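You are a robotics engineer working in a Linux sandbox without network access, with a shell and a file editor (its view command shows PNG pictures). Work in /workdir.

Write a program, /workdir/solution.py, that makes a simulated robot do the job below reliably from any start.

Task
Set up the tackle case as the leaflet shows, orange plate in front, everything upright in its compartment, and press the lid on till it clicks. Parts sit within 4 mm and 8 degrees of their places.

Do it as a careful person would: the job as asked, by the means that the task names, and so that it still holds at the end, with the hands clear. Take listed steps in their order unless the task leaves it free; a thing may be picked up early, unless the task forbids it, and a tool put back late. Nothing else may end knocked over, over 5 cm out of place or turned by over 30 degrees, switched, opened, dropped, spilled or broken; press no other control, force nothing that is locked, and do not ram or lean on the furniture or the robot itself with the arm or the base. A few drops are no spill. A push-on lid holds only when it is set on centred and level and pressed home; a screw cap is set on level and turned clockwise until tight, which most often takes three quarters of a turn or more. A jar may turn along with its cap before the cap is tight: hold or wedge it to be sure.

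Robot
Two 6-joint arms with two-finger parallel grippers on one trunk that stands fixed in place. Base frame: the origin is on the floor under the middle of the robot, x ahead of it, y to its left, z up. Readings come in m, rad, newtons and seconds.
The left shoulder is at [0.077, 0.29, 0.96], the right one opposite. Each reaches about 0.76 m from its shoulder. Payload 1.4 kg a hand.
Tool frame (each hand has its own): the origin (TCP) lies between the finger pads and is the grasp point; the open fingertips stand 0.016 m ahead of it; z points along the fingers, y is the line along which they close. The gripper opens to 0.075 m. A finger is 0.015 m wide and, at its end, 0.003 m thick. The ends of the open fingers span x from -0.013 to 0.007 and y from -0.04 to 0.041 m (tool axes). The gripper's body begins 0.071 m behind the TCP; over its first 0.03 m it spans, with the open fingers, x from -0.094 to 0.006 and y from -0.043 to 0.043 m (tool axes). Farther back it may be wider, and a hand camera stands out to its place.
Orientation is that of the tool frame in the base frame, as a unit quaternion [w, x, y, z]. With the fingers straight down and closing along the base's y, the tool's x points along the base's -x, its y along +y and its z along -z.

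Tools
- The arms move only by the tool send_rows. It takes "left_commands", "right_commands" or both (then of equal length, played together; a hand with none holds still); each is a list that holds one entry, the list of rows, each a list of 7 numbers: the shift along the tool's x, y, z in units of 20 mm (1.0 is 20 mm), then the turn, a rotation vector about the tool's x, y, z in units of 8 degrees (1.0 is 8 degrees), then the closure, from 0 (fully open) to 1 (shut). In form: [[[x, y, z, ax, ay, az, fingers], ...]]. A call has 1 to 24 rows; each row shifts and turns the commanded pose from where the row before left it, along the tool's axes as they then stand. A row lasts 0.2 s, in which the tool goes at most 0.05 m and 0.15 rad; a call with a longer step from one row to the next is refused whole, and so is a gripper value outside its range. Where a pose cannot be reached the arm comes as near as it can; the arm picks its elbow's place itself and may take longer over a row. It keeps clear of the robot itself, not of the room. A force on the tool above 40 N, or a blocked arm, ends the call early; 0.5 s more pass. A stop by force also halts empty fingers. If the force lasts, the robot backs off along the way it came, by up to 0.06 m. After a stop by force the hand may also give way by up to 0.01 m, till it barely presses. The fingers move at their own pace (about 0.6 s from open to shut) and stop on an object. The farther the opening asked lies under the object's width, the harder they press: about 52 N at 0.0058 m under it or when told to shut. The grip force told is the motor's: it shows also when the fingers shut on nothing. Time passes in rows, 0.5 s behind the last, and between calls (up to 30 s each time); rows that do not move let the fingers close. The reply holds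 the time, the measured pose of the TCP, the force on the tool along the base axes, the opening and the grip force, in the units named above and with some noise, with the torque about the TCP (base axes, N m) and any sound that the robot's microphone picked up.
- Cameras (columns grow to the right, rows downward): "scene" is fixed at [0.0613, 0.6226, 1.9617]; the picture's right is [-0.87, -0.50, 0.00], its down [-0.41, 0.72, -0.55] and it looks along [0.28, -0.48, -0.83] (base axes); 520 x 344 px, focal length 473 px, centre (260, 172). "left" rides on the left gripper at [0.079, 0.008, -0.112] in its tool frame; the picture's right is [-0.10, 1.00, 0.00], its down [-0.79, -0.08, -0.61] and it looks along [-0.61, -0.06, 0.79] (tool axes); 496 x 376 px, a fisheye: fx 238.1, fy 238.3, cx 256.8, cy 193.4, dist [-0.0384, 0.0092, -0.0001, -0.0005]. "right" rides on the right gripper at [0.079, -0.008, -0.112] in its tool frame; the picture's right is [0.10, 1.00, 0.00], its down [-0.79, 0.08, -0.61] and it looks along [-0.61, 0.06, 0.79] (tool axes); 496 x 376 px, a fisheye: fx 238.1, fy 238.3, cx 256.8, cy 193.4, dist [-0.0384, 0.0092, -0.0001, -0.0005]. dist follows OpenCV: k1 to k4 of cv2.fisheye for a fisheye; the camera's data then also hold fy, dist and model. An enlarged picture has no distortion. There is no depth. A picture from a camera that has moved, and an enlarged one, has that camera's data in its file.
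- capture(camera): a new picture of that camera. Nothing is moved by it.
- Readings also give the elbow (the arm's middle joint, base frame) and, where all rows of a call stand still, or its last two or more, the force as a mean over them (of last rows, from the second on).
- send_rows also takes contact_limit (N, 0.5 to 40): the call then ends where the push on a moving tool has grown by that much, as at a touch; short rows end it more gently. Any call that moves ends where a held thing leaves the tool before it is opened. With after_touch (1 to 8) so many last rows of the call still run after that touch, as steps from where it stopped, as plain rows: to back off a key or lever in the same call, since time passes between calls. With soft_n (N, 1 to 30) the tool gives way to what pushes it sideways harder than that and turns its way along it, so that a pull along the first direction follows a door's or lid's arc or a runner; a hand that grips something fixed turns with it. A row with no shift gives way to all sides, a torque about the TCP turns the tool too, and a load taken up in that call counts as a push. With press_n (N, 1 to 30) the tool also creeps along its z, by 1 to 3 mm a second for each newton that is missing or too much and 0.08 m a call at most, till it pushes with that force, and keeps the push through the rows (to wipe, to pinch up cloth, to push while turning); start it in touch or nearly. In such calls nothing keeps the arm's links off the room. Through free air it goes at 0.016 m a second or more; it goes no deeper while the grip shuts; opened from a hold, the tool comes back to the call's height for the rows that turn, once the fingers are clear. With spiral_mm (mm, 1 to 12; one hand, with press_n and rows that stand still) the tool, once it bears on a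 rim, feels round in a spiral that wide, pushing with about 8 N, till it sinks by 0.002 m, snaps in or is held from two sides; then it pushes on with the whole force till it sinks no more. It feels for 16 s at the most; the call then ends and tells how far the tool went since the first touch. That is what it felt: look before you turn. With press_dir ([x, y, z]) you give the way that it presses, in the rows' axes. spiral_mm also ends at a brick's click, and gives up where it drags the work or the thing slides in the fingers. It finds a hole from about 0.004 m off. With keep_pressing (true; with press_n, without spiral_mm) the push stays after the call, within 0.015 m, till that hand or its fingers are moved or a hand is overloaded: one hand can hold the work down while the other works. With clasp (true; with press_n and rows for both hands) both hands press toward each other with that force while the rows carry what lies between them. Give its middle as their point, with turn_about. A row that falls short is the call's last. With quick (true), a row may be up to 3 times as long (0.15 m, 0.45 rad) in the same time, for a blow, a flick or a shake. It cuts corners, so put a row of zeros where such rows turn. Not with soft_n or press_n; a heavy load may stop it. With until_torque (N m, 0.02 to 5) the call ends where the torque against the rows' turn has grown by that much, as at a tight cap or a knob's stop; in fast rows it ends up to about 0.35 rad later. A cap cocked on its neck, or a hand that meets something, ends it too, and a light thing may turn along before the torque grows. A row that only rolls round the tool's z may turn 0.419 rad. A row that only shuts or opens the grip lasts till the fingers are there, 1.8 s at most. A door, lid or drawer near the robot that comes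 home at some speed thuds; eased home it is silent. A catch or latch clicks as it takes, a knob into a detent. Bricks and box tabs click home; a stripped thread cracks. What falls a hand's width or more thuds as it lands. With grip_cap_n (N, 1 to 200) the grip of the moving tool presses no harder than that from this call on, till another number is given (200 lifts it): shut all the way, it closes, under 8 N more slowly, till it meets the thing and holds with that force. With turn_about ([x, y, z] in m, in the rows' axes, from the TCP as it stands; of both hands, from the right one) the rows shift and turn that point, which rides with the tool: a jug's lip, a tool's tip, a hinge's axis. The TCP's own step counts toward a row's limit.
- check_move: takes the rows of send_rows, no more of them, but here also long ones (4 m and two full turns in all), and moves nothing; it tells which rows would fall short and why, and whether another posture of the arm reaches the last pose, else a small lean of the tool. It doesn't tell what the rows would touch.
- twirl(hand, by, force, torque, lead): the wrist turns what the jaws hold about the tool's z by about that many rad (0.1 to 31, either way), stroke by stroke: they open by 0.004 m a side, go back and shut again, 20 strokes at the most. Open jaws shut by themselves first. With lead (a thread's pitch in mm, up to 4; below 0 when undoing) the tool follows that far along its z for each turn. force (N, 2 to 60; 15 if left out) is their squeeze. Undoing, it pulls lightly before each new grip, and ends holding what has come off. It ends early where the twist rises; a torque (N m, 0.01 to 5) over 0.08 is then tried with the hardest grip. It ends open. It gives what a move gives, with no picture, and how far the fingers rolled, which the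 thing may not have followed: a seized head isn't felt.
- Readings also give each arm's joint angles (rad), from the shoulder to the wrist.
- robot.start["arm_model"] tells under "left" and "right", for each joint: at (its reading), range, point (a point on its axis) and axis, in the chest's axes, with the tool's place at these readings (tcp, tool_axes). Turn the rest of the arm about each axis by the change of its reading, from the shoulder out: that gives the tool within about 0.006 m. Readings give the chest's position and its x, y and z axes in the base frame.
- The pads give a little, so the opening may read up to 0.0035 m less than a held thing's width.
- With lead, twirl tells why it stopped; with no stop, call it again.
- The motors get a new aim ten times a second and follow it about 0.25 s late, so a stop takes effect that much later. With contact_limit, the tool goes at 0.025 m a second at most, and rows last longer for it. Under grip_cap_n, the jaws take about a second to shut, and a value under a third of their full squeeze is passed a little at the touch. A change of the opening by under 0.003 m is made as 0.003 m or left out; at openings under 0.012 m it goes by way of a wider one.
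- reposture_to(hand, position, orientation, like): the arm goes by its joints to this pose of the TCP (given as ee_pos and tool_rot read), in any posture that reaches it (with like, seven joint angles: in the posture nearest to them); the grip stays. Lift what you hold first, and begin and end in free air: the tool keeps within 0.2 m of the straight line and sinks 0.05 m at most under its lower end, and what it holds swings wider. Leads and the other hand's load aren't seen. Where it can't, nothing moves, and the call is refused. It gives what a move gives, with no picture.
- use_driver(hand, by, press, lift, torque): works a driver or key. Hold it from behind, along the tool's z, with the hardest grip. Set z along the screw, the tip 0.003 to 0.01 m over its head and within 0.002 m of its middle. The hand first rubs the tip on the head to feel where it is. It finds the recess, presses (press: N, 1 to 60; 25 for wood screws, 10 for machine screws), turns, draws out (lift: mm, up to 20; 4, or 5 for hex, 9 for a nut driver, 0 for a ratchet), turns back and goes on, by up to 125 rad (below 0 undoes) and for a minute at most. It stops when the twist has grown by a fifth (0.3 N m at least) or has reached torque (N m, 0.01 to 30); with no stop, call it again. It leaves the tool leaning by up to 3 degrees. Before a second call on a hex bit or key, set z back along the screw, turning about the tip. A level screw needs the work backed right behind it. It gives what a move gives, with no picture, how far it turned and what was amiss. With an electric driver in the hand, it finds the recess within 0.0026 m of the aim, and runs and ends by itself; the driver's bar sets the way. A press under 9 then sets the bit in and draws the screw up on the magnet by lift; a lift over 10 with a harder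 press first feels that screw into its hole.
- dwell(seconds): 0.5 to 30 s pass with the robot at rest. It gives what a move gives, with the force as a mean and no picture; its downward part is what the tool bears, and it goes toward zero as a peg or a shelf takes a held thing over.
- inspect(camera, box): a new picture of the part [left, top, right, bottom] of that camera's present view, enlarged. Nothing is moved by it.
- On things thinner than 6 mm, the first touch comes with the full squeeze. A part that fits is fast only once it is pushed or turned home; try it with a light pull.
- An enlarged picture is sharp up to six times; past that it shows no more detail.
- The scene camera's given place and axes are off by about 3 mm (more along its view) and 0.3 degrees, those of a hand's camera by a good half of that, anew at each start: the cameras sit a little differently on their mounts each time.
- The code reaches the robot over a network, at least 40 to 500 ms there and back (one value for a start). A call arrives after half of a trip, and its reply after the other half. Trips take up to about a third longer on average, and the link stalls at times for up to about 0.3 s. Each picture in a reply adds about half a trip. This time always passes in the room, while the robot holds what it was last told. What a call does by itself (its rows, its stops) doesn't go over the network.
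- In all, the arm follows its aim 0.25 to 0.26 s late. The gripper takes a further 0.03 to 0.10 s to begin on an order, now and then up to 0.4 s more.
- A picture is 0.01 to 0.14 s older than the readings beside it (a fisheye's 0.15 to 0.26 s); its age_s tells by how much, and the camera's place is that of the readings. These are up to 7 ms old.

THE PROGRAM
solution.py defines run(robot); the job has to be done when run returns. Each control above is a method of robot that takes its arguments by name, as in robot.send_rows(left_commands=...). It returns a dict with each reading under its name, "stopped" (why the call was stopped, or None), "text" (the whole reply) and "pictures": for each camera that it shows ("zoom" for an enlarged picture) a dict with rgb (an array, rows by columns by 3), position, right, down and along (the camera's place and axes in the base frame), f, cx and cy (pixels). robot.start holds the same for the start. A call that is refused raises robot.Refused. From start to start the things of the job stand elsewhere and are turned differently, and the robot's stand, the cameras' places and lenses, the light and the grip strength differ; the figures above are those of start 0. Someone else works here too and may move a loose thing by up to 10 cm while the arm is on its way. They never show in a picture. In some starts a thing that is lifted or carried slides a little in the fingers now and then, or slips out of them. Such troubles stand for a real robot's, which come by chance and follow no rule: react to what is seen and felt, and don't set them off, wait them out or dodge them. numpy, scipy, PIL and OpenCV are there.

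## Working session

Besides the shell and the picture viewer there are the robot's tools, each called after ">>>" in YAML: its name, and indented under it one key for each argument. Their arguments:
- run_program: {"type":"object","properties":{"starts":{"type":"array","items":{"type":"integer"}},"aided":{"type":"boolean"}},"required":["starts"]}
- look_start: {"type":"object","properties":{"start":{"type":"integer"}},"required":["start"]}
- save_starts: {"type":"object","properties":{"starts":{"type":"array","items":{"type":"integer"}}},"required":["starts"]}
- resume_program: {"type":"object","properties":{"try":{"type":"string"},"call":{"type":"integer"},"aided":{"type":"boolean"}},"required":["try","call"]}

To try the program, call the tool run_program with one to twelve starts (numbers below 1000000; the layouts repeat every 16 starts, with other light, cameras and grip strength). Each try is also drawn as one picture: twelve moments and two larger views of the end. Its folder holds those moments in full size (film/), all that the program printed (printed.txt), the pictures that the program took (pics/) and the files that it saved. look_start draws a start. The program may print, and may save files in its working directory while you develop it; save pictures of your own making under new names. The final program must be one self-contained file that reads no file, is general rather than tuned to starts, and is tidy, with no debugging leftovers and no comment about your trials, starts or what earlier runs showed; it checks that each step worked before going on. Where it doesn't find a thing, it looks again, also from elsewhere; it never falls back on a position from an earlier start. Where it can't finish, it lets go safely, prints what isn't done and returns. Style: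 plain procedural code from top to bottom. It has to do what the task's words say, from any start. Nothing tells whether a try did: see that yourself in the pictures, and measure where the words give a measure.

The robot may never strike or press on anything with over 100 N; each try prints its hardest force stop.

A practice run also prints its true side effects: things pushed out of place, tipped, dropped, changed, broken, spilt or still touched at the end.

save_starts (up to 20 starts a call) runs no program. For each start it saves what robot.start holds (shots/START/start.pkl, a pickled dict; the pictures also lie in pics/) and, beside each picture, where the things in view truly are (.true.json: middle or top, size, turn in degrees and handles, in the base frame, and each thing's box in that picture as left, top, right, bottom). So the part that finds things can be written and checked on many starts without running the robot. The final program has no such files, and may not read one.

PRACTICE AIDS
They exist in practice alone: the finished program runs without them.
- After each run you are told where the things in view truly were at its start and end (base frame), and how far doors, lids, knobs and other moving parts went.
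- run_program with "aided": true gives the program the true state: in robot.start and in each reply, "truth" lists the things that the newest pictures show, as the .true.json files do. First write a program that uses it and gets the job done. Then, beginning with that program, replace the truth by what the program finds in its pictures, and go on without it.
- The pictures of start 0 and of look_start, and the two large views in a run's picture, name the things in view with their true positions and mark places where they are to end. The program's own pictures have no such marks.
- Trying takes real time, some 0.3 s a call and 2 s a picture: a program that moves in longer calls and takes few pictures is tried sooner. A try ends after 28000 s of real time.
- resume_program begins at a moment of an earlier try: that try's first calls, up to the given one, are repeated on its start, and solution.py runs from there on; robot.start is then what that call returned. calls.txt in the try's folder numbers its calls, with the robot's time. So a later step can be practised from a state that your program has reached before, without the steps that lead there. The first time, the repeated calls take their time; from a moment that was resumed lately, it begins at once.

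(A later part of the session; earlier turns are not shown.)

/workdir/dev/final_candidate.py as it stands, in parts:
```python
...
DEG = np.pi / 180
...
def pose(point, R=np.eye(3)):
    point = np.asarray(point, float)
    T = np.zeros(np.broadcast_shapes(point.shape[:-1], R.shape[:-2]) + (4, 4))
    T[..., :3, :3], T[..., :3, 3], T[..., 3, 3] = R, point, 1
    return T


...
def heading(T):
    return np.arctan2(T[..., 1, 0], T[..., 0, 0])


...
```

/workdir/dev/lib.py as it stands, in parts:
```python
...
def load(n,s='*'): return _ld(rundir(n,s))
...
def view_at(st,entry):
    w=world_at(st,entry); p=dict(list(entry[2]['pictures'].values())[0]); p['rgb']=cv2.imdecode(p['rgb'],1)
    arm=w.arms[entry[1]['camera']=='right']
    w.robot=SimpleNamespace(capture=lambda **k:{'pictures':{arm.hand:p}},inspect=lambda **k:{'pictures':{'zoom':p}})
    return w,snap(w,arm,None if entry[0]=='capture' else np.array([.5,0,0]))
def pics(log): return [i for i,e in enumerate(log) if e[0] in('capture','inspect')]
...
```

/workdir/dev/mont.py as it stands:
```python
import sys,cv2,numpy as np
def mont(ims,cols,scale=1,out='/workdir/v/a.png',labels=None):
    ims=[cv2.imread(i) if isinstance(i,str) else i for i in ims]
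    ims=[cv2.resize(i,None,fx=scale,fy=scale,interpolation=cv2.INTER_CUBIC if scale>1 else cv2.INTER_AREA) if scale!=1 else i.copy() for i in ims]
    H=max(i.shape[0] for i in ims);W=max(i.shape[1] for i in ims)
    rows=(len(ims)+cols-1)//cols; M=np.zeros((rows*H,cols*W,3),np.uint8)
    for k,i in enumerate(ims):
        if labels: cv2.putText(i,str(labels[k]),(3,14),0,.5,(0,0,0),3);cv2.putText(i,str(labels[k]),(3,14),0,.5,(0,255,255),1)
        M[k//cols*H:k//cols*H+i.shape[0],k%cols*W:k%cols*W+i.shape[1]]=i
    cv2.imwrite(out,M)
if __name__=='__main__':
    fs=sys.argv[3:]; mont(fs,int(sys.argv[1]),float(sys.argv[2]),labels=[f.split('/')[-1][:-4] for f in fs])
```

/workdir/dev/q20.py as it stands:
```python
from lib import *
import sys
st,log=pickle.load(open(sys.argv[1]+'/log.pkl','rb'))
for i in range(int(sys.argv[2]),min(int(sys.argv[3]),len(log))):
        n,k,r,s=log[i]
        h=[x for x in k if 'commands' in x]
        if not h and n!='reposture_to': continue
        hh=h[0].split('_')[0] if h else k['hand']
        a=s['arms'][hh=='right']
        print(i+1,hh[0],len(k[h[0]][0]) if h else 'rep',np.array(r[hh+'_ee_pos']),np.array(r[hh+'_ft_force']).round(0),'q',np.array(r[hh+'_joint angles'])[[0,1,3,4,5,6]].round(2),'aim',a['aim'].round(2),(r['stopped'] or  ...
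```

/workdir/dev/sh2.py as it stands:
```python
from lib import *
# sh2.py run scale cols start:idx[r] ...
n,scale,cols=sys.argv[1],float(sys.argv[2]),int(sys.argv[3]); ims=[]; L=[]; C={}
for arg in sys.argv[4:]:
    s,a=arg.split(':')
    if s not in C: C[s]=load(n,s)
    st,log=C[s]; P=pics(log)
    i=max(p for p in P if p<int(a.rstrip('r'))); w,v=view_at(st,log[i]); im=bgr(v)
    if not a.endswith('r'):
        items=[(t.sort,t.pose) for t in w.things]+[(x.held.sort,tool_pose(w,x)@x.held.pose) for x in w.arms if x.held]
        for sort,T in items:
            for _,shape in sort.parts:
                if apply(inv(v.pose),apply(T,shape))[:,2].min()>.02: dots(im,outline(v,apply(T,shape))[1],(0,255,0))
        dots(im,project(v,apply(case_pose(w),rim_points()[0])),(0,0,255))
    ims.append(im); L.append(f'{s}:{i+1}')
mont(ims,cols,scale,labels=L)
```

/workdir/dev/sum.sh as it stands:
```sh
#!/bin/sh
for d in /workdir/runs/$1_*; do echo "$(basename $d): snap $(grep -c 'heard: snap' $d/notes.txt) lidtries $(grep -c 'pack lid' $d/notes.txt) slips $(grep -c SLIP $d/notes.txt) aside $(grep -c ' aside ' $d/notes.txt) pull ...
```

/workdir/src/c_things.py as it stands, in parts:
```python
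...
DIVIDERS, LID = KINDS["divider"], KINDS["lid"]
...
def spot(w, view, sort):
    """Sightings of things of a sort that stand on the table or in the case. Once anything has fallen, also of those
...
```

>>> run_program:
  starts: [201,202,203,204,205,206,207,208,209,210,211,212]

```text
start 201: the program ran to its end; ended at 1519 s after 899 calls; force stops 0; side effects: none; picture: runs/075_start201/film.png
truly, at the start (base frame, m): tackle case middle [0.563, -0.063, 0.761], turned 98.0 degrees; divider middle [0.428, -0.272, 0.766], turned -94.0 degrees; divider middle [0.425, -0.308, 0.766], turned -94.0 degrees; divider middle [0.422, -0.344, 0.766], turned -94.0 degrees; divider middle [0.42, -0.38, 0.766], turned -94.0 degrees; divider middle [0.417, -0.416, 0.766], turned -94.0 degrees; divider middle [0.414, -0.452, 0.766], turned -94.0 degrees; gold jigging lure middle [0.729, 0.24, 0.748], turned -27.0 degrees; teal jigging lure middle [0.612, 0.133, 0.748], turned 178.0 degrees; green bait pot middle [0.581, 0.321, 0.752], turned 98.0 degrees; blue line spool middle [0.444, 0.367, 0.749], turned 95.0 degrees; blue line spool middle [0.387, -0.121, 0.749], turned 88.0 degrees; black bait pot middle [0.595, 0.201, 0.752], turned 66.0 degrees; red bobber middle [0.384, -0.008, 0.757], turned 1.0 degrees; yellow bobber middle [0.503, 0.212, 0.757], turned 87.0 degrees; pink depth weight middle [0.453, 0.144, 0.755], turned 19.0 degrees
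truly, at the end (base frame, m): tackle case middle [0.438, 0.019, 0.761], turned -92.0 degrees; divider middle [0.5, 0.016, 0.762], turned -92.0 degrees; divider middle [0.442, 0.087, 0.762], turned -92.0 degrees; divider middle [0.378, 0.021, 0.762], turned -92.0 degrees; divider middle [0.436, -0.05, 0.762], turned -92.0 degrees; divider middle [0.376, -0.047, 0.762], turned -92.0 degrees; divider middle [0.382, 0.09, 0.762], turned -92.0 degrees; gold jigging lure middle [0.504, 0.083, 0.752], turned -93.0 degrees; teal jigging lure middle [0.497, -0.054, 0.752], turned -92.0 degrees; green bait pot middle [0.443, 0.122, 0.756], turned 95.0 degrees; blue line spool middle [0.441, 0.051, 0.753], turned 77.0 degrees; blue line spool middle [0.438, -0.013, 0.753], turned 56.0 degrees; black bait pot middle [0.435, -0.084, 0.756], turned 79.0 degrees; red bobber middle [0.384, 0.124, 0.761], turned 43.0 degrees; yellow bobber middle [0.38, 0.056, 0.761], turned 100.0 degrees; pink depth weight middle [0.377, -0.012, 0.759], turned 46.0 degrees

start 202: the program ran to its end; ended at 1242 s after 852 calls; force stops 0; side effects: none; picture: runs/075_start202/film.png
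truly, at the start (base frame, m): tackle case middle [0.573, -0.01, 0.761], turned -83.0 degrees; divider middle [0.38, -0.18, 0.766], turned -86.0 degrees; divider middle [0.382, -0.216, 0.766], turned -86.0 degrees; divider middle [0.384, -0.252, 0.766], turned -86.0 degrees; divider middle [0.387, -0.288, 0.766], turned -86.0 degrees; divider middle [0.389, -0.324, 0.766], turned -86.0 degrees; divider middle [0.392, -0.36, 0.766], turned -86.0 degrees; gold jigging lure middle [0.454, 0.419, 0.748], turned -89.0 degrees; teal jigging lure middle [0.647, 0.286, 0.748], turned -85.0 degrees; green bait pot middle [0.391, 0.175, 0.752], turned 57.0 degrees; blue line spool middle [0.513, 0.348, 0.749], turned -23.0 degrees; blue line spool middle [0.412, -0.014, 0.749], turned 86.0 degrees; black bait pot middle [0.39, 0.078, 0.752], turned -172.0 degrees; red bobber middle [0.511, 0.189, 0.757], turned 62.0 degrees; yellow bobber middle [0.459, 0.245, 0.757], turned -88.0 degrees; pink depth weight middle [0.595, 0.26, 0.755], turned 11.0 degrees
truly, at the end (base frame, m): tackle case middle [0.427, 0.06, 0.761], turned -91.0 degrees; divider middle [0.429, 0.128, 0.762], turned -91.0 degrees; divider middle [0.367, 0.06, 0.762], turned -91.0 degrees; divider middle [0.427, -0.009, 0.762], turned -91.0 degrees; divider middle [0.366, -0.007, 0.762], turned -91.0 degrees; divider middle [0.368, 0.129, 0.762], turned -91.0 degrees; divider middle [0.489, 0.059, 0.762], turned -91.0 degrees; gold jigging lure middle [0.488, 0.127, 0.752], turned -91.0 degrees; teal jigging lure middle [0.486, -0.012, 0.752], turned -90.0 degrees; green bait pot middle [0.429, 0.163, 0.756], turned 71.0 degrees; blue line spool middle [0.43, 0.091, 0.753], turned -40.0 degrees;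 blue line spool middle [0.427, 0.028, 0.753], turned 56.0 degrees; black bait pot middle [0.426, -0.043, 0.756], turned -144.0 degrees; red bobber middle [0.368, 0.164, 0.761], turned 74.0 degrees; yellow bobber middle [0.368, 0.095, 0.761], turned -89.0 degrees; pink depth weight middle [0.366, 0.027, 0.759], turned 11.0 degrees

start 203: the program ran to its end; ended at 1546 s after 806 calls; force stops 0; side effects: none; picture: runs/075_start203/film.png
truly, at the start (base frame, m): tackle case middle [0.545, -0.062, 0.761], turned -88.0 degrees; divider middle [0.341, -0.348, 0.766], turned -77.0 degrees; divider middle [0.349, -0.383, 0.766], turned -77.0 degrees; divider middle [0.358, -0.418, 0.766], turned -77.0 degrees; divider middle [0.366, -0.453, 0.766], turned -77.0 degrees; divider middle [0.375, -0.488, 0.766], turned -77.0 degrees; divider middle [0.383, -0.523, 0.766], turned -77.0 degrees; gold jigging lure middle [0.336, -0.022, 0.748], turned -79.0 degrees; teal jigging lure middle [0.354, 0.104, 0.748], turned -1.0 degrees; green bait pot middle [0.486, -0.274, 0.752], turned 0.0 degrees; blue line spool middle [0.384, 0.232, 0.749], turned -10.0 degrees; blue line spool middle [0.316, -0.175, 0.749], turned 78.0 degrees; black bait pot middle [0.615, 0.146, 0.752], turned 119.0 degrees; red bobber middle [0.413, -0.25, 0.757], turned -20.0 degrees; yellow bobber middle [0.414, 0.353, 0.757], turned -155.0 degrees; pink depth weight middle [0.394, -0.139, 0.755], turned -16.0 degrees
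truly, at the end (base frame, m): tackle case middle [0.427, 0.014, 0.761], turned -84.0 degrees; divider middle [0.376, -0.06, 0.762], turned -84.0 degrees; divider middle [0.437, -0.054, 0.762], turned -84.0 degrees; divider middle [0.421, 0.082, 0.762], turned -84.0 degrees; divider middle [0.489, 0.021, 0.762], turned -84.0 degrees; divider middle [0.361, 0.075, 0.762], turned -84.0 degrees; divider middle [0.368, 0.007, 0.762], turned -84.0 degrees; gold jigging lure middle [0.481, 0.09, 0.752], turned -84.0 degrees; teal jigging lure middle [0.497, -0.048, 0.752], turned -84.0 degrees; green bait pot middle [0.417, 0.116, 0.756], turned 6.0 degrees; blue line spool middle [0.432, -0.017, 0.753], turned 11.0 degrees; blue line spool middle [0.427, 0.046, 0.753], turned 145.0 degrees; black bait pot middle [0.439, -0.088, 0.756], turned 140.0 degrees; red bobber middle [0.357, 0.111, 0.761], turned -14.0 degrees; yellow bobber middle [0.365, 0.041, 0.761], turned 172.0 degrees; pink depth weight middle [0.372, -0.026, 0.759], turned -9.0 degrees

start 204: the program ran to its end; ended at 1233 s after 726 calls; force stops 0; side effects: none; picture: runs/075_start204/film.png
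truly, at the start (base frame, m): tackle case middle [0.538, -0.07, 0.761], turned -88.0 degrees; divider middle [0.349, -0.264, 0.766], turned -94.0 degrees; divider middle [0.346, -0.3, 0.766], turned -94.0 degrees; divider middle [0.344, -0.336, 0.766], turned -94.0 degrees; divider middle [0.342, -0.372, 0.766], turned -94.0 degrees; divider middle [0.339, -0.408, 0.766], turned -94.0 degrees; divider middle [0.337, -0.444, 0.766], turned -94.0 degrees; gold jigging lure middle [0.399, -0.125, 0.748], turned 70.0 degrees; teal jigging lure middle [0.34, -0.016, 0.748], turned -179.0 degrees; green bait pot middle [0.693, -0.106, 0.752], turned 177.0 degrees; blue line spool middle [0.432, 0.363, 0.749], turned 81.0 degrees; blue line spool middle [0.318, -0.08, 0.749], turned -119.0 degrees; black bait pot middle [0.595, 0.151, 0.752], turned 22.0 degrees; red bobber middle [0.392, 0.296, 0.757], turned 88.0 degrees; yellow bobber middle [0.438, 0.29, 0.757], turned 96.0 degrees; pink depth weight middle [0.437, 0.193, 0.755], turned -38.0 degrees
truly, at the end (base frame, m): tackle case middle [0.433, -0.042, 0.761], turned -99.0 degrees; divider middle [0.494, -0.051, 0.762], turned -99.0 degrees; divider middle [0.363, -0.101, 0.762], turned -99.0 degrees; divider middle [0.374, -0.033, 0.762], turned -99.0 degrees; divider middle [0.385, 0.035, 0.762], turned -99.0 degrees; divider middle [0.424, -0.11, 0.762], turned -99.0 degrees; divider middle [0.445, 0.026, 0.762], turned -99.0 degrees; gold jigging lure middle [0.506, 0.016, 0.752], turned -99.0 degrees; teal jigging lure middle [0.492, -0.233, 0.751], turned 165.0 degrees; green bait pot middle [0.693, -0.106, 0.752], turned 177.0 degrees; blue line spool middle [0.432, 0.363, 0.749], turned 81.0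 degrees; blue line spool middle [0.356, 0.202, 0.749], turned -89.0 degrees; black bait pot middle [0.595, 0.151, 0.752], turned 22.0 degrees; red bobber middle [0.392, 0.296, 0.757], turned 88.0 degrees; yellow bobber middle [0.438, 0.29, 0.757], turned 96.0 degrees; pink depth weight middle [0.437, 0.193, 0.755], turned -38.0 degrees
Stopped: the teal lure could not be put in its place. Not in place: teal lure, green pot, spool, spool, black pot, red bobber, yellow bobber, pink weight, purple weight, lid

start 205: the program ran to its end; ended at 1847 s after 964 calls; force stops 0; side effects: none; picture: runs/075_start205/film.png
truly, at the start (base frame, m): tackle case middle [0.596, -0.195, 0.761], turned 85.0 degrees; divider middle [0.42, -0.348, 0.766], turned -93.0 degrees; divider middle [0.418, -0.384, 0.766], turned -93.0 degrees; divider middle [0.415, -0.42, 0.766], turned -93.0 degrees; divider middle [0.413, -0.456, 0.766], turned -93.0 degrees; divider middle [0.411, -0.492, 0.766], turned -93.0 degrees; divider middle [0.409, -0.528, 0.766], turned -93.0 degrees; gold jigging lure middle [0.438, 0.152, 0.748], turned 131.0 degrees; teal jigging lure middle [0.404, 0.059, 0.748], turned -156.0 degrees; green bait pot middle [0.44, -0.162, 0.752], turned -62.0 degrees; blue line spool middle [0.624, 0.066, 0.749], turned -9.0 degrees; blue line spool middle [0.365, -0.67, 0.749], turned -163.0 degrees; black bait pot middle [0.521, 0.191, 0.752], turned -5.0 degrees; red bobber middle [0.42, -0.031, 0.757], turned 126.0 degrees; yellow bobber middle [0.71, 0.124, 0.757], turned -49.0 degrees; pink depth weight middle [0.59, 0.216, 0.755], turned -12.0 degrees
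truly, at the end (base frame, m): tackle case middle [0.428, -0.014, 0.761], turned -88.0 degrees; divider middle [0.431, -0.083, 0.762], turned -88.0 degrees; divider middle [0.428, 0.055, 0.762], turned -88.0 degrees; divider middle [0.366, 0.052, 0.762], turned -88.0 degrees; divider middle [0.371, -0.084, 0.762], turned -88.0 degrees; divider middle [0.491, -0.012, 0.762], turned -88.0 degrees; divider middle [0.368, -0.016, 0.762], turned -88.0 degrees; gold jigging lure middle [0.486, 0.058, 0.752], turned -88.0 degrees; teal jigging lure middle [0.491, -0.081, 0.752], turned -88.0 degrees; green bait pot middle [0.425, 0.089, 0.756], turned -151.0 degrees; blue line spool middle [0.429, 0.018, 0.753], turned 9.0 degrees; blue line spool middle [0.43, -0.046, 0.753], turned -116.0 degrees; black bait pot middle [0.431, -0.117, 0.756], turned 11.0 degrees; red bobber middle [0.365, 0.087, 0.761], turned 143.0 degrees; yellow bobber middle [0.367, 0.019, 0.761], turned -77.0 degrees; pink depth weight middle [0.369, -0.05, 0.759], turned -11.0 degrees

start 206: the program ran to its end; ended at 1447 s after 906 calls; force stops 0; side effects: none; picture: runs/075_start206/film.png
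truly, at the start (base frame, m): tackle case middle [0.533, -0.067, 0.761], turned -89.0 degrees; divider middle [0.38, -0.279, 0.766], turned -99.0 degrees; divider middle [0.375, -0.314, 0.766], turned -99.0 degrees; divider middle [0.369, -0.35, 0.766], turned -99.0 degrees; divider middle [0.364, -0.385, 0.766], turned -99.0 degrees; divider middle [0.358, -0.421, 0.766], turned -99.0 degrees; divider middle [0.353, -0.457, 0.766], turned -99.0 degrees; gold jigging lure middle [0.414, 0.162, 0.748], turned -153.0 degrees; teal jigging lure middle [0.51, 0.124, 0.748], turned -134.0 degrees; green bait pot middle [0.353, 0.091, 0.752], turned 10.0 degrees; blue line spool middle [0.613, 0.254, 0.749], turned 69.0 degrees; blue line spool middle [0.375, -0.165, 0.749], turned 82.0 degrees; black bait pot middle [0.711, 0.137, 0.752], turned 111.0 degrees; red bobber middle [0.36, -0.069, 0.757], turned 112.0 degrees; yellow bobber middle [0.47, 0.281, 0.757], turned -154.0 degrees; pink depth weight middle [0.507, 0.392, 0.755], turned -164.0 degrees
truly, at the end (base frame, m): tackle case middle [0.435, 0.061, 0.761], turned -91.0 degrees; divider middle [0.375, 0.061, 0.762], turned -91.0 degrees; divider middle [0.377, 0.13, 0.762], turned -91.0 degrees; divider middle [0.435, -0.008, 0.762], turned -91.0 degrees; divider middle [0.374, -0.007, 0.762], turned -91.0 degrees; divider middle [0.437, 0.129, 0.762], turned -91.0 degrees; divider middle [0.497, 0.06, 0.762], turned -91.0 degrees; gold jigging lure middle [0.499, 0.128, 0.752], turned -91.0 degrees; teal jigging lure middle [0.496, -0.009, 0.752], turned -91.0 degrees; green bait pot middle [0.439, 0.164, 0.756], turned 55.0 degrees; blue line spool middle [0.436, 0.093, 0.753], turned 68.0 degrees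; blue line spool middle [0.435, 0.028, 0.753], turned 66.0 degrees; black bait pot middle [0.435, -0.041, 0.756], turned 79.0 degrees; red bobber middle [0.378, 0.165, 0.761], turned -173.0 degrees; yellow bobber middle [0.376, 0.096, 0.761], turned -155.0 degrees; pink depth weight middle [0.377, 0.026, 0.759], turned 180.0 degrees

start 207: the program ran to its end; ended at 1223 s after 806 calls; force stops 0; side effects: none; picture: runs/075_start207/film.png
truly, at the start (base frame, m): tackle case middle [0.558, -0.118, 0.761], turned -85.0 degrees; divider middle [0.367, -0.313, 0.766], turned -97.0 degrees; divider middle [0.362, -0.348, 0.766], turned -97.0 degrees; divider middle [0.358, -0.384, 0.766], turned -97.0 degrees; divider middle [0.353, -0.42, 0.766], turned -97.0 degrees; divider middle [0.348, -0.456, 0.766], turned -97.0 degrees; divider middle [0.344, -0.491, 0.766], turned -97.0 degrees; gold jigging lure middle [0.659, 0.107, 0.748], turned 151.0 degrees; teal jigging lure middle [0.63, 0.18, 0.748], turned 155.0 degrees; green bait pot middle [0.401, 0.015, 0.752], turned -95.0 degrees; blue line spool middle [0.425, 0.246, 0.749], turned -105.0 degrees; blue line spool middle [0.387, -0.175, 0.749], turned 11.0 degrees; black bait pot middle [0.567, 0.322, 0.752], turned 74.0 degrees; red bobber middle [0.342, -0.236, 0.757], turned 3.0 degrees; yellow bobber middle [0.328, 0.235, 0.757], turned 51.0 degrees; pink depth weight middle [0.527, 0.238, 0.755], turned 15.0 degrees
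truly, at the end (base frame, m): tackle case middle [0.435, 0.016, 0.761], turned -91.0 degrees; divider middle [0.375, 0.016, 0.762], turned -91.0 degrees; divider middle [0.375, -0.052, 0.762], turned -91.0 degrees; divider middle [0.377, 0.085, 0.762], turned -90.0 degrees; divider middle [0.435, -0.053, 0.762], turned -91.0 degrees; divider middle [0.438, 0.084, 0.762], turned -91.0 degrees; divider middle [0.497, 0.015, 0.762], turned -91.0 degrees; gold jigging lure middle [0.498, 0.084, 0.752], turned -91.0 degrees; teal jigging lure middle [0.495, -0.053, 0.752], turned -91.0 degrees; green bait pot middle [0.437, 0.119, 0.756], turned -52.0 degrees; blue line spool middle [0.437, 0.048, 0.753], turned -90.0 degrees; blue line spool middle [0.436, -0.016, 0.753], turned -4.0 degrees; black bait pot middle [0.435, -0.088, 0.756], turned 73.0 degrees; red bobber middle [0.376, 0.12, 0.761], turned 63.0 degrees; yellow bobber middle [0.376, 0.049, 0.761], turned -10.0 degrees; pink depth weight middle [0.375, -0.017, 0.759], turned 14.0 degrees

start 208: the program ran to its end; ended at 1313 s after 766 calls; force stops 0; side effects: none; picture: runs/075_start208/film.png
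truly, at the start (base frame, m): tackle case middle [0.569, -0.122, 0.761], turned -84.0 degrees; divider middle [0.369, -0.329, 0.766], turned -89.0 degrees; divider middle [0.37, -0.365, 0.766], turned -89.0 degrees; divider middle [0.37, -0.401, 0.766], turned -89.0 degrees; divider middle [0.371, -0.437, 0.766], turned -89.0 degrees; divider middle [0.371, -0.473, 0.766], turned -89.0 degrees; divider middle [0.372, -0.509, 0.766], turned -89.0 degrees; gold jigging lure middle [0.381, 0.325, 0.748], turned 135.0 degrees; teal jigging lure middle [0.329, -0.002, 0.748], turned -88.0 degrees; green bait pot middle [0.472, 0.097, 0.752], turned 74.0 degrees; blue line spool middle [0.506, 0.224, 0.749], turned 178.0 degrees; blue line spool middle [0.414, -0.159, 0.749], turned -84.0 degrees; black bait pot middle [0.435, 0.166, 0.752], turned -60.0 degrees; red bobber middle [0.326, -0.161, 0.757], turned -110.0 degrees; yellow bobber middle [0.612, 0.193, 0.757], turned 51.0 degrees; purple depth weight middle [0.588, 0.344, 0.755], turned -2.0 degrees
truly, at the end (base frame, m): tackle case middle [0.468, -0.017, 0.761], turned -91.0 degrees; divider middle [0.407, -0.085, 0.762], turned -91.0 degrees; divider middle [0.409, 0.053, 0.762], turned -91.0 degrees; divider middle [0.408, -0.016, 0.762], turned -91.0 degrees; divider middle [0.468, -0.085, 0.762], turned -91.0 degrees; divider middle [0.53, -0.017, 0.762], turned -91.0 degrees; divider middle [0.47, 0.052, 0.762], turned -91.0 degrees; gold jigging lure middle [0.531, 0.051, 0.752], turned -89.0 degrees; teal jigging lure middle [0.528, -0.087, 0.752], turned -91.0 degrees; green bait pot middle [0.47, 0.087, 0.756], turned 87.0 degrees; blue line spool middle [0.468, 0.016, 0.753], turned 178.0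 degrees; blue line spool middle [0.468, -0.048, 0.753], turned -101.0 degrees; black bait pot middle [0.465, -0.121, 0.756], turned -135.0 degrees; red bobber middle [0.409, 0.088, 0.761], turned -50.0 degrees; yellow bobber middle [0.408, 0.019, 0.761], turned 65.0 degrees; pink depth weight middle [0.406, -0.05, 0.759], turned 88.0 degrees

start 209: the program ran to its end; ended at 1266 s after 777 calls; force stops 0; side effects: none; picture: runs/075_start209/film.png
truly, at the start (base frame, m): tackle case middle [0.56, 0.048, 0.761], turned -99.0 degrees; divider middle [0.351, -0.227, 0.766], turned -81.0 degrees; divider middle [0.357, -0.262, 0.766], turned -81.0 degrees; divider middle [0.362, -0.298, 0.766], turned -81.0 degrees; divider middle [0.368, -0.333, 0.766], turned -81.0 degrees; divider middle [0.374, -0.369, 0.766], turned -81.0 degrees; divider middle [0.38, -0.404, 0.766], turned -81.0 degrees; gold jigging lure middle [0.557, 0.316, 0.748], turned -128.0 degrees; teal jigging lure middle [0.362, 0.104, 0.748], turned 16.0 degrees; green bait pot middle [0.365, -0.073, 0.752], turned 54.0 degrees; blue line spool middle [0.581, 0.429, 0.749], turned -115.0 degrees; blue line spool middle [0.343, 0.032, 0.749], turned -170.0 degrees; black bait pot middle [0.656, 0.272, 0.752], turned -35.0 degrees; red bobber middle [0.387, 0.167, 0.757], turned -113.0 degrees; yellow bobber middle [0.337, 0.284, 0.757], turned -26.0 degrees; pink depth weight middle [0.413, 0.027, 0.755], turned 9.0 degrees
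truly, at the end (base frame, m): tackle case middle [0.454, 0.055, 0.761], turned -90.0 degrees; divider middle [0.394, -0.014, 0.762], turned -90.0 degrees; divider middle [0.395, 0.054, 0.762], turned -90.0 degrees; divider middle [0.455, -0.013, 0.762], turned -90.0 degrees; divider middle [0.393, 0.123, 0.762], turned -89.0 degrees; divider middle [0.455, 0.123, 0.762], turned -90.0 degrees; divider middle [0.516, 0.055, 0.762], turned -90.0 degrees; gold jigging lure middle [0.515, 0.124, 0.752], turned -89.0 degrees; teal jigging lure middle [0.517, -0.015, 0.752], turned -90.0 degrees; green bait pot middle [0.454, 0.158, 0.756], turned 84.0 degrees; blue line spool middle [0.454, 0.087, 0.753], turned -131.0 degrees; blue line spool middle [0.456, 0.023, 0.753], turned -126.0 degrees; black bait pot middle [0.455, -0.048, 0.756], turned -35.0 degrees; red bobber middle [0.395, 0.157, 0.761], turned -82.0 degrees; yellow bobber middle [0.394, 0.088, 0.761], turned 65.0 degrees; pink depth weight middle [0.394, 0.021, 0.759], turned -35.0 degrees

start 210: the program ran to its end; ended at 1608 s after 906 calls; force stops 0; side effects: none; picture: runs/075_start210/film.png
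truly, at the start (base frame, m): tackle case middle [0.616, 0.066, 0.761], turned 79.0 degrees; divider middle [0.381, -0.216, 0.766], turned -91.0 degrees; divider middle [0.381, -0.252, 0.766], turned -91.0 degrees; divider middle [0.381, -0.288, 0.766], turned -91.0 degrees; divider middle [0.381, -0.324, 0.766], turned -91.0 degrees; divider middle [0.38, -0.36, 0.766], turned -91.0 degrees; divider middle [0.38, -0.396, 0.766], turned -91.0 degrees; gold jigging lure middle [0.385, 0.222, 0.748], turned 55.0 degrees; teal jigging lure middle [0.596, 0.436, 0.748], turned 96.0 degrees; green bait pot middle [0.508, 0.334, 0.752], turned 43.0 degrees; blue line spool middle [0.595, 0.349, 0.749], turned -36.0 degrees; blue line spool middle [0.443, -0.081, 0.749], turned -113.0 degrees; black bait pot middle [0.42, 0.314, 0.752], turned 3.0 degrees; red bobber middle [0.397, 0.059, 0.757], turned -71.0 degrees; yellow bobber middle [0.454, 0.215, 0.757], turned 148.0 degrees; pink depth weight middle [0.773, 0.246, 0.755], turned -65.0 degrees
truly, at the end (base frame, m): tackle case middle [0.429, 0.068, 0.761], turned -88.0 degrees; divider middle [0.492, 0.071, 0.762], turned -88.0 degrees; divider middle [0.368, 0.135, 0.762], turned -88.0 degrees; divider middle [0.372, -0.003, 0.762], turned -88.0 degrees; divider middle [0.37, 0.065, 0.762], turned -88.0 degrees; divider middle [0.433, -0.001, 0.762], turned -88.0 degrees; divider middle [0.428, 0.136, 0.762], turned -88.0 degrees; gold jigging lure middle [0.489, 0.138, 0.752], turned -88.0 degrees; teal jigging lure middle [0.494, 0.001, 0.752], turned -88.0 degrees; green bait pot middle [0.426, 0.171, 0.756], turned 30.0 degrees; blue line spool middle [0.43, 0.099, 0.753], turned -48.0 degrees; blue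 line spool middle [0.432, 0.037, 0.753], turned -140.0 degrees; black bait pot middle [0.433, -0.035, 0.756], turned -9.0 degrees; red bobber middle [0.366, 0.17, 0.761], turned -23.0 degrees; yellow bobber middle [0.368, 0.1, 0.761], turned 150.0 degrees; pink depth weight middle [0.371, 0.031, 0.759], turned -123.0 degrees

start 211: the program ran to its end; ended at 1401 s after 913 calls; force stops 0; side effects: none; picture: runs/075_start211/film.png
truly, at the start (base frame, m): tackle case middle [0.569, -0.124, 0.761], turned -87.0 degrees; divider middle [0.337, -0.305, 0.766], turned -76.0 degrees; divider middle [0.346, -0.34, 0.766], turned -76.0 degrees; divider middle [0.355, -0.375, 0.766], turned -76.0 degrees; divider middle [0.364, -0.41, 0.766], turned -76.0 degrees; divider middle [0.372, -0.445, 0.766], turned -76.0 degrees; divider middle [0.381, -0.48, 0.766], turned -76.0 degrees; gold jigging lure middle [0.404, -0.073, 0.748], turned 125.0 degrees; teal jigging lure middle [0.347, 0.108, 0.748], turned 177.0 degrees; green bait pot middle [0.424, 0.009, 0.752], turned -102.0 degrees; blue line spool middle [0.551, 0.256, 0.749], turned 94.0 degrees; blue line spool middle [0.412, -0.172, 0.749], turned -170.0 degrees; black bait pot middle [0.311, 0.184, 0.752], turned -89.0 degrees; red bobber middle [0.617, 0.09, 0.757], turned -150.0 degrees; yellow bobber middle [0.515, 0.127, 0.757], turned -99.0 degrees; pink depth weight middle [0.709, 0.181, 0.755], turned 81.0 degrees
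truly, at the end (base frame, m): tackle case middle [0.435, -0.073, 0.761], turned -91.0 degrees; divider middle [0.375, -0.141, 0.762], turned -91.0 degrees; divider middle [0.377, -0.003, 0.762], turned -91.0 degrees; divider middle [0.436, -0.142, 0.762], turned -90.0 degrees; divider middle [0.438, -0.005, 0.762], turned -91.0 degrees; divider middle [0.376, -0.073, 0.762], turned -91.0 degrees; divider middle [0.497, -0.074, 0.762], turned -91.0 degrees; gold jigging lure middle [0.499, -0.007, 0.752], turned -91.0 degrees; teal jigging lure middle [0.497, -0.143, 0.752], turned -91.0 degrees; green bait pot middle [0.437, 0.031, 0.756], turned -73.0 degrees; blue line spool middle [0.436, -0.105, 0.753], turned 94.0 degrees; blue line spool middle [0.438, -0.04, 0.753], turned 169.0 degrees; black bait pot middle [0.434, -0.177, 0.756], turned -150.0 degrees; red bobber middle [0.378, 0.031, 0.761], turned -136.0 degrees; yellow bobber middle [0.376, -0.038, 0.761], turned -85.0 degrees; pink depth weight middle [0.375, -0.106, 0.759], turned -161.0 degrees

start 212: the program ran to its end; ended at 1490 s after 892 calls; force stops 0; side effects: none; picture: runs/075_start212/film.png
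truly, at the start (base frame, m): tackle case middle [0.607, 0.048, 0.761], turned -89.0 degrees; divider middle [0.463, -0.227, 0.766], turned -88.0 degrees; divider middle [0.464, -0.263, 0.766], turned -88.0 degrees; divider middle [0.465, -0.299, 0.766], turned -88.0 degrees; divider middle [0.467, -0.335, 0.766], turned -88.0 degrees; divider middle [0.468, -0.371, 0.766], turned -88.0 degrees; divider middle [0.469, -0.407, 0.766], turned -88.0 degrees; gold jigging lure middle [0.692, 0.258, 0.748], turned 73.0 degrees; teal jigging lure middle [0.471, 0.366, 0.748], turned -129.0 degrees; green bait pot middle [0.435, 0.211, 0.752], turned 50.0 degrees; blue line spool middle [0.708, 0.486, 0.749], turned 67.0 degrees; blue line spool middle [0.435, -0.095, 0.749], turned 62.0 degrees; black bait pot middle [0.782, 0.318, 0.752], turned 156.0 degrees; red bobber middle [0.54, 0.265, 0.757], turned -66.0 degrees; yellow bobber middle [0.756, 0.389, 0.757], turned 6.0 degrees; pink depth weight middle [0.553, 0.338, 0.755], turned -39.0 degrees
truly, at the end (base frame, m): tackle case middle [0.466, 0.041, 0.761], turned -81.0 degrees; divider middle [0.406, 0.032, 0.762], turned -81.0 degrees; divider middle [0.478, -0.026, 0.762], turned -81.0 degrees; divider middle [0.456, 0.109, 0.762], turned -81.0 degrees; divider middle [0.527, 0.052, 0.762], turned -81.0 degrees; divider middle [0.418, -0.036, 0.762], turned -81.0 degrees; divider middle [0.396, 0.099, 0.762], turned -81.0 degrees; gold jigging lure middle [0.517, 0.118, 0.752], turned -81.0 degrees; teal jigging lure middle [0.538, -0.018, 0.752], turned -81.0 degrees; green bait pot middle [0.449, 0.144, 0.756], turned 58.0 degrees; blue line spool middle [0.473, 0.01, 0.753], turned 86.0 degrees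; blue line spool middle [0.462, 0.073, 0.753], turned 55.0 degrees; black bait pot middle [0.483, -0.061, 0.756], turned 135.0 degrees; red bobber middle [0.39, 0.134, 0.761], turned -57.0 degrees; yellow bobber middle [0.401, 0.066, 0.761], turned 45.0 degrees; pink depth weight middle [0.412, -0.002, 0.759], turned -30.0 degrees
```

```bash
cd /workdir; dev/sum.sh 075; awk '/pack teal/{f=1} f' runs/075_start204/notes.txt | cut -c1-170 | head -120
```

```text
075_start201: snap 1 lidtries 3 slips 0 aside 8 pull 0 packs 22 stops 0 moved 0 heard:       1 heard: snap 
075_start202: snap 1 lidtries 2 slips 0 aside 6 pull 0 packs 20 stops 0 moved 0 heard:       1 heard: snap 
075_start203: snap 1 lidtries 1 slips 0 aside 4 pull 0 packs 19 stops 0 moved 0 heard:       1 heard: snap 
075_start204: snap 0 lidtries 0 slips 0 aside 27 pull 0 packs 30 stops 0 moved 0 heard: 
075_start205: snap 1 lidtries 1 slips 0 aside 8 pull 0 packs 22 stops 0 moved 0 heard:       1 heard: snap 
075_start206: snap 1 lidtries 1 slips 0 aside 6 pull 0 packs 21 stops 0 moved 0 heard:       1 heard: snap 
075_start207: snap 1 lidtries 1 slips 0 aside 5 pull 0 packs 19 stops 0 moved 0 heard:       1 heard: snap 
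075_start208: snap 1 lidtries 1 slips 0 aside 2 pull 0 packs 19 stops 0 moved 0 heard:       1 heard: snap 
075_start209: snap 1 lidtries 1 slips 0 aside 5 pull 0 packs 17 stops 0 moved 0 heard:       1 heard: snap 
075_start210: snap 1 lidtries 1 slips 0 aside 6 pull 0 packs 23 stops 0 moved 0 heard:       1 heard: snap 
075_start211: snap 1 lidtries 1 slips 1 aside 6 pull 0 packs 21 stops 1 moved 0 heard:       1 heard: snap 
075_start212: snap 1 lidtries 4 slips 0 aside 8 pull 0 packs 25 stops 0 moved 0 heard:       1 heard: snap 
534 pack teal lure None
534 aside teal lure [0.389 0.468] ('left', array([0.33 , 0.288]), np.float64(0.0))
539 measure 0.85 0.83 0.97
542 measure 0.93 0.81 0.97
545 sunk [-0.4  0.2 -1.  -1.8 -1.1  1. ]
546 width 0.0203
551 measure 0.91 0.61 0.91
551 grip [-0.3 -0.2  0.2  1.2  1.2 -4.9]
557 laid [-2.7  0.3 -0.6  0.1  8.4  1.5]
560 up 0.04 [ -3.4  -2.4 -19.3]
562 pack teal lure None
562 aside teal lure [0.328 0.289] ('right', array([ 0.48 , -0.252]), np.float64(4.2))
569 measure 0.87 0.78 0.84
572 measure 0.84 0.58 0.73
575 sunk [-2.7 -1.   0.5  0.6 -7.5 -5.2]
576 width 0.0205
582 measure 0.94 0.34 0.79
582 grip [ 2.3 -0.3  1.5  0.1 -0.7 -9.3]
588 laid [  9.9   0.8  11.3   4.2 -47.9  -1.9]
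591 up 0.04 [-16.8   0.4 -11.2]
593 pack teal lure None
593 aside teal lure [ 0.48  -0.252] None
597 closer []
599 pack teal lure None
599 aside teal lure [ 0.479 -0.231] None
599 stand [ 0.437 -0.044 -0.15 ] [ 0.437 -0.044 -0.15 ]
603 closer []
605 pack teal lure None
605 aside teal lure [ 0.479 -0.231] None
605 stand [ 0.437 -0.044 -0.15 ] [ 0.437 -0.044 -0.15 ]
609 closer []
611 pack teal lure None
611 aside teal lure [ 0.479 -0.231] None
611 stand [ 0.437 -0.044 -0.15 ] [ 0.437 -0.044 -0.15 ]
615 closer []
617 pack teal lure None
617 aside teal lure [ 0.479 -0.231] None
617 stand [ 0.437 -0.044 -0.15 ] [ 0.437 -0.044 -0.15 ]
621 closer []
623 pack teal lure None
623 aside teal lure [ 0.479 -0.231] None
623 stand [ 0.437 -0.044 -0.15 ] [ 0.437 -0.044 -0.15 ]
627 closer []
629 pack teal lure None
629 aside teal lure [ 0.479 -0.231] None
629 stand [ 0.437 -0.044 -0.15 ] [ 0.437 -0.044 -0.15 ]
633 closer []
635 pack teal lure None
635 aside teal lure [ 0.478 -0.231] None
635 stand [ 0.437 -0.044 -0.15 ] [ 0.437 -0.044 -0.15 ]
639 closer []
641 pack teal lure None
641 aside teal lure [ 0.478 -0.231] None
641 stand [ 0.437 -0.044 -0.15 ] [ 0.437 -0.044 -0.15 ]
645 closer []
647 pack teal lure None
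647 aside teal lure [ 0.478 -0.231] None
647 stand [ 0.437 -0.044 -0.15 ] [ 0.437 -0.044 -0.15 ]
651 closer []
653 pack teal lure None
653 aside teal lure [ 0.478 -0.231] None
653 stand [ 0.437 -0.044 -0.15 ] [ 0.437 -0.044 -0.15 ]
657 closer []
659 pack teal lure None
659 aside teal lure [ 0.478 -0.231] None
659 stand [ 0.437 -0.044 -0.15 ] [ 0.437 -0.044 -0.15 ]
663 closer []
665 pack teal lure None
665 aside teal lure [ 0.478 -0.231] None
665 stand [ 0.437 -0.044 -0.15 ] [ 0.437 -0.044 -0.15 ]
669 closer []
671 pack teal lure None
671 aside teal lure [ 0.478 -0.231] None
671 stand [ 0.437 -0.044 -0.15 ] [ 0.437 -0.044 -0.15 ]
675 closer []
677 pack teal lure None
677 aside teal lure [ 0.478 -0.231] None
677 stand [ 0.437 -0.044 -0.15 ] [ 0.437 -0.044 -0.15 ]
681 closer []
683 pack teal lure None
683 aside teal lure [ 0.479 -0.232] None
683 stand [ 0.437 -0.044 -0.15 ] [ 0.437 -0.044 -0.15 ]
687 closer []
689 pack teal lure None
689 aside teal lure [ 0.478 -0.231] None
689 stand [ 0.437 -0.044 -0.15 ] [ 0.437 -0.044 -0.15 ]
693 closer []
695 pack teal lure None
695 aside teal lure [ 0.478 -0.231] None
695 stand [ 0.437 -0.044 -0.15 ] [ 0.437 -0.044 -0.15 ]
699 closer []
701 pack teal lure None
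701 aside teal lure [ 0.478 -0.231] None
701 stand [ 0.437 -0.044 -0.15 ] [ 0.437 -0.044 -0.15 ]
705 closer []
707 pack teal lure None
707 aside teal lure [ 0.478 -0.231] ('right', array([ 0.36 , -0.642]), np.float64(13.7))
711 measure 0.2 0.91 0.4
721 closer [('teal lure at 90, 0', np.float64(0.81))]
721 right teal lure at 90, 0 [ 0.491 -0.233] 165 None
721 right teal lure at 90, 0 [ 0.491 -0.233] 165 None
721 aside teal lure at 90, 0 [ 0.491 -0.233] None
725 closer [('teal lure at 90, 0', np.float64(0.83))]
```

```bash
cd /workdir/dev; grep -n "aside\|stand\|case" ../runs/075_start204/notes.txt | head -12 | cut -c1-150; python3 sh2.py 75 0.8 3 204:582 204:592 204:596 204:597 204:711 204:720; python3 q20.py ../runs/075_start204 580 592 2>&1 | cut -c1-200 | head -20
```

```text
4:53 stand [ 0.542 -0.072  0.033] [ 0.43 -0.04 -0.14]
5:53 aside gold lure [ 0.401 -0.128] ('right', array([ 0.39 , -0.672]), np.float64(0.0))
14:82 aside spool [ 0.32  -0.082] ('left', array([0.36 , 0.198]), np.float64(0.0))
23:111 aside teal lure [ 0.343 -0.019] ('left', array([0.39 , 0.468]), np.float64(0.4))
34:160 case [ 0.44  -0.045 -0.141]
37:173 case [ 0.439 -0.044 -0.14 ]
40:186 case [ 0.438 -0.044 -0.152]
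142:470 aside gold lure [ 0.392 -0.673] ('right', array([ 0.39 , -0.672]), np.float64(0.0))
164:534 aside teal lure [0.389 0.468] ('left', array([0.33 , 0.288]), np.float64(0.0))
174:562 aside teal lure [0.328 0.289] ('right', array([ 0.48 , -0.252]), np.float64(4.2))
184:593 aside teal lure [ 0.48  -0.252] None
187:599 aside teal lure [ 0.479 -0.231] None
581 r 3 [ 0.468 -0.25   0.825] [-1. -0. -2.] q [ 0.12  0.31  2.34 -0.31  1.62  0.22] aim [ 0.12  0.29  2.34 -0.33  0.05  0.23]  
583 r 5 [ 0.468 -0.249  0.8  ] [1. 0. 1.] q [ 0.12  0.4   2.36 -0.41  1.63  0.21] aim [ 0.12  0.4   2.37 -0.43  0.05  0.2 ]  
584 r 4 [ 0.467 -0.249  0.782] [ 1. -0.  1.] q [ 0.12  0.46  2.37 -0.49  1.62  0.21] aim [ 0.12  0.47  2.38 -0.51  0.04  0.21]  
585 r 3 [ 0.47  -0.247  0.775] [-0. -1.  1.] q [ 0.13  0.49  2.38 -0.53  1.62  0.21] aim [ 0.12  0.5   2.38 -0.55  0.04  0.21]  
586 r 2 [ 0.472 -0.247  0.775] [-1. -0.  3.] q [ 0.13  0.5   2.38 -0.56  1.62  0.21] aim [ 0.12  0.52  2.38 -0.57  0.05  0.21]  
587 r 3 [ 0.476 -0.247  0.774] [-3.  0.  7.] q [ 0.13  0.52  2.38 -0.59  1.62  0.21] aim [ 0.12  0.54  2.38 -0.59  0.05  0.21]  
588 r 4 [ 0.479 -0.247  0.774] [-2. -0.  6.] q [ 0.13  0.53  2.37 -0.62  1.62  0.21] aim [ 0.12  0.56  2.38 -0.59  0.05  0.21]  
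589 r 2 [ 0.48  -0.247  0.775] [-1.  0. -0.] q [ 0.12  0.53  2.37 -0.62  1.62  0.21] aim [ 0.12  0.53  2.38 -0.62  0.05  0.21]  
590 r 3 [ 0.481 -0.247  0.781] [ 1.  1. -3.] q [ 0.12  0.5   2.37 -0.6   1.62  0.21] aim [ 0.12  0.48  2.37 -0.59  0.05  0.21]  
591 r 4 [ 0.483 -0.247  0.795] [ 1.  0. -2.] q [ 0.12  0.46  2.37 -0.56  1.62  0.21] aim [ 0.12  0.44  2.38 -0.55  0.05  0.21]  
592 r 6 [ 0.485 -0.246  0.822] [-0.  0. -3.] q [ 0.12  0.36  2.35 -0.44  1.62  0.21] aim [ 0.12  0.35  2.35 -0.45  0.05  0.21]  
```

View /workdir/v/a.png

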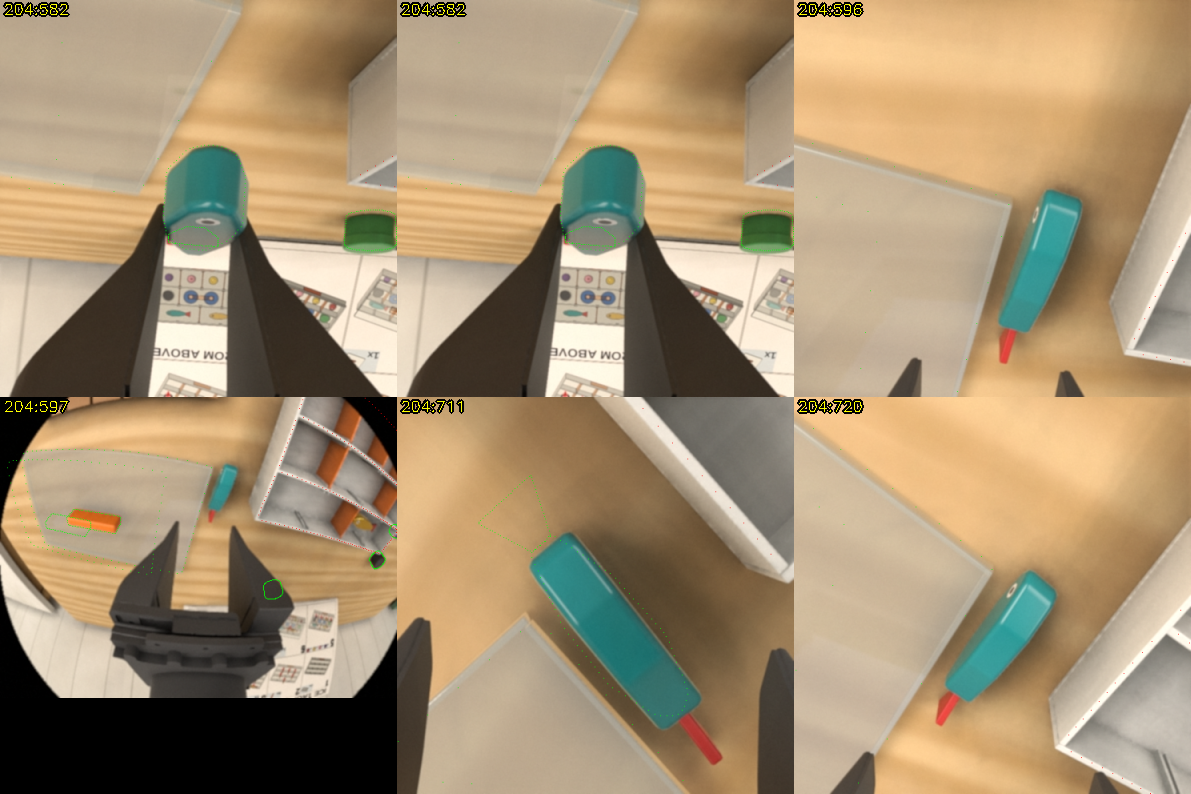

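```bash
cd /workdir/dev; cat > q48.py <<'E'
from lib import *
st,log=load(75,204); last=None
for i in pics(log):
    e=log[i]
    if 'world' not in e[2]: continue
    d=pickle.loads(e[2]['world']); L=[(T[0,3].round(3),T[1,3].round(3),round(heading(T)/DEG)) for n,T in d['things'] if n=='lid']
    s=''
    if e[0]=='capture':
        w,v=view_at(st,e); S=spot(w,v,LID); s=[(t.pose[:2,3].round(3).tolist(),round(heading(t.pose)/DEG),round(t.doubt*1e3,2),round(float(t.merit),2)) for t in S]
    if L!=last or s: print(i,e[1]['camera'],[tuple(map(float,l)) for l in L],s)
    last=L
    if i>610: break
E
python3 q48.py | cut -c1-150
```

```text
5 left [] []
12 left [] [([0.543, -0.45], 77, np.float64(14.45), 0.63)]
22 right [] [([0.528, -0.461], 76, np.float64(11.68), 0.7)]
34 right [] [([0.532, -0.462], 77, np.float64(2.7), 0.96)]
36 right [(0.532, -0.46, 77.0)] [([0.533, -0.461], 76, np.float64(4.33), 0.81)]
38 left [(0.532, -0.46, 77.0)] [([0.531, -0.465], 77, np.float64(12.51), 0.63)]
40 left [(0.532, -0.46, 77.0)] [([0.533, -0.456], 77, np.float64(25.29), 0.58)]
50 right [(0.532, -0.46, 77.0)] [([0.533, -0.46], 77, np.float64(1.88), 0.97)]
52 right [(0.533, -0.46, 77.0)] []
188 right [(0.533, -0.46, 77.0)] [([0.534, -0.459], 76, np.float64(5.9), 0.91)]
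225 right [(0.533, -0.46, 77.0)] [([0.534, -0.459], 77, np.float64(13.18), 0.97)]
297 right [(0.533, -0.46, 77.0)] [([0.532, -0.463], 77, np.float64(11.49), 0.71)]
303 right [(0.533, -0.46, 77.0)] [([0.534, -0.463], 77, np.float64(11.52), 0.78)]
399 right [(0.533, -0.46, 77.0)] [([0.534, -0.459], 76, np.float64(6.83), 0.82)]
436 right [(0.533, -0.46, 77.0)] [([0.535, -0.46], 77, np.float64(5.08), 0.93)]
448 right [(0.533, -0.46, 77.0)] [([0.532, -0.463], 77, np.float64(10.91), 0.71)]
579 right [(0.533, -0.46, 77.0)] [([0.528, -0.406], 78, np.float64(5.05), 0.87)]
581 right [(0.533, -0.46, 77.0), (0.528, -0.406, 78.0)] 
594 right [(0.533, -0.46, 77.0), (0.528, -0.406, 78.0)] [([0.528, -0.405], 78, np.float64(2.49), 0.91)]
596 right [(0.533, -0.46, 77.0), (0.528, -0.406, 78.0)] [([0.528, -0.405], 78, np.float64(2.49), 0.91)]
598 right [(0.533, -0.46, 77.0), (0.528, -0.405, 78.0)] []
600 right [(0.533, -0.46, 77.0), (0.528, -0.405, 78.0)] [([0.529, -0.406], 78, np.float64(3.3), 0.89)]
602 right [(0.533, -0.46, 77.0), (0.528, -0.405, 78.0)] [([0.528, -0.405], 78, np.float64(3.29), 0.89)]
606 right [(0.533, -0.46, 77.0), (0.528, -0.405, 78.0)] [([0.528, -0.405], 78, np.float64(3.07), 0.87)]
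608 right [(0.533, -0.46, 77.0), (0.528, -0.405, 78.0)] [([0.528, -0.405], 78, np.float64(3.13), 0.89)]
612 right [(0.533, -0.46, 77.0), (0.528, -0.405, 78.0)] [([0.527, -0.406], 78, np.float64(2.85), 0.88)]
```

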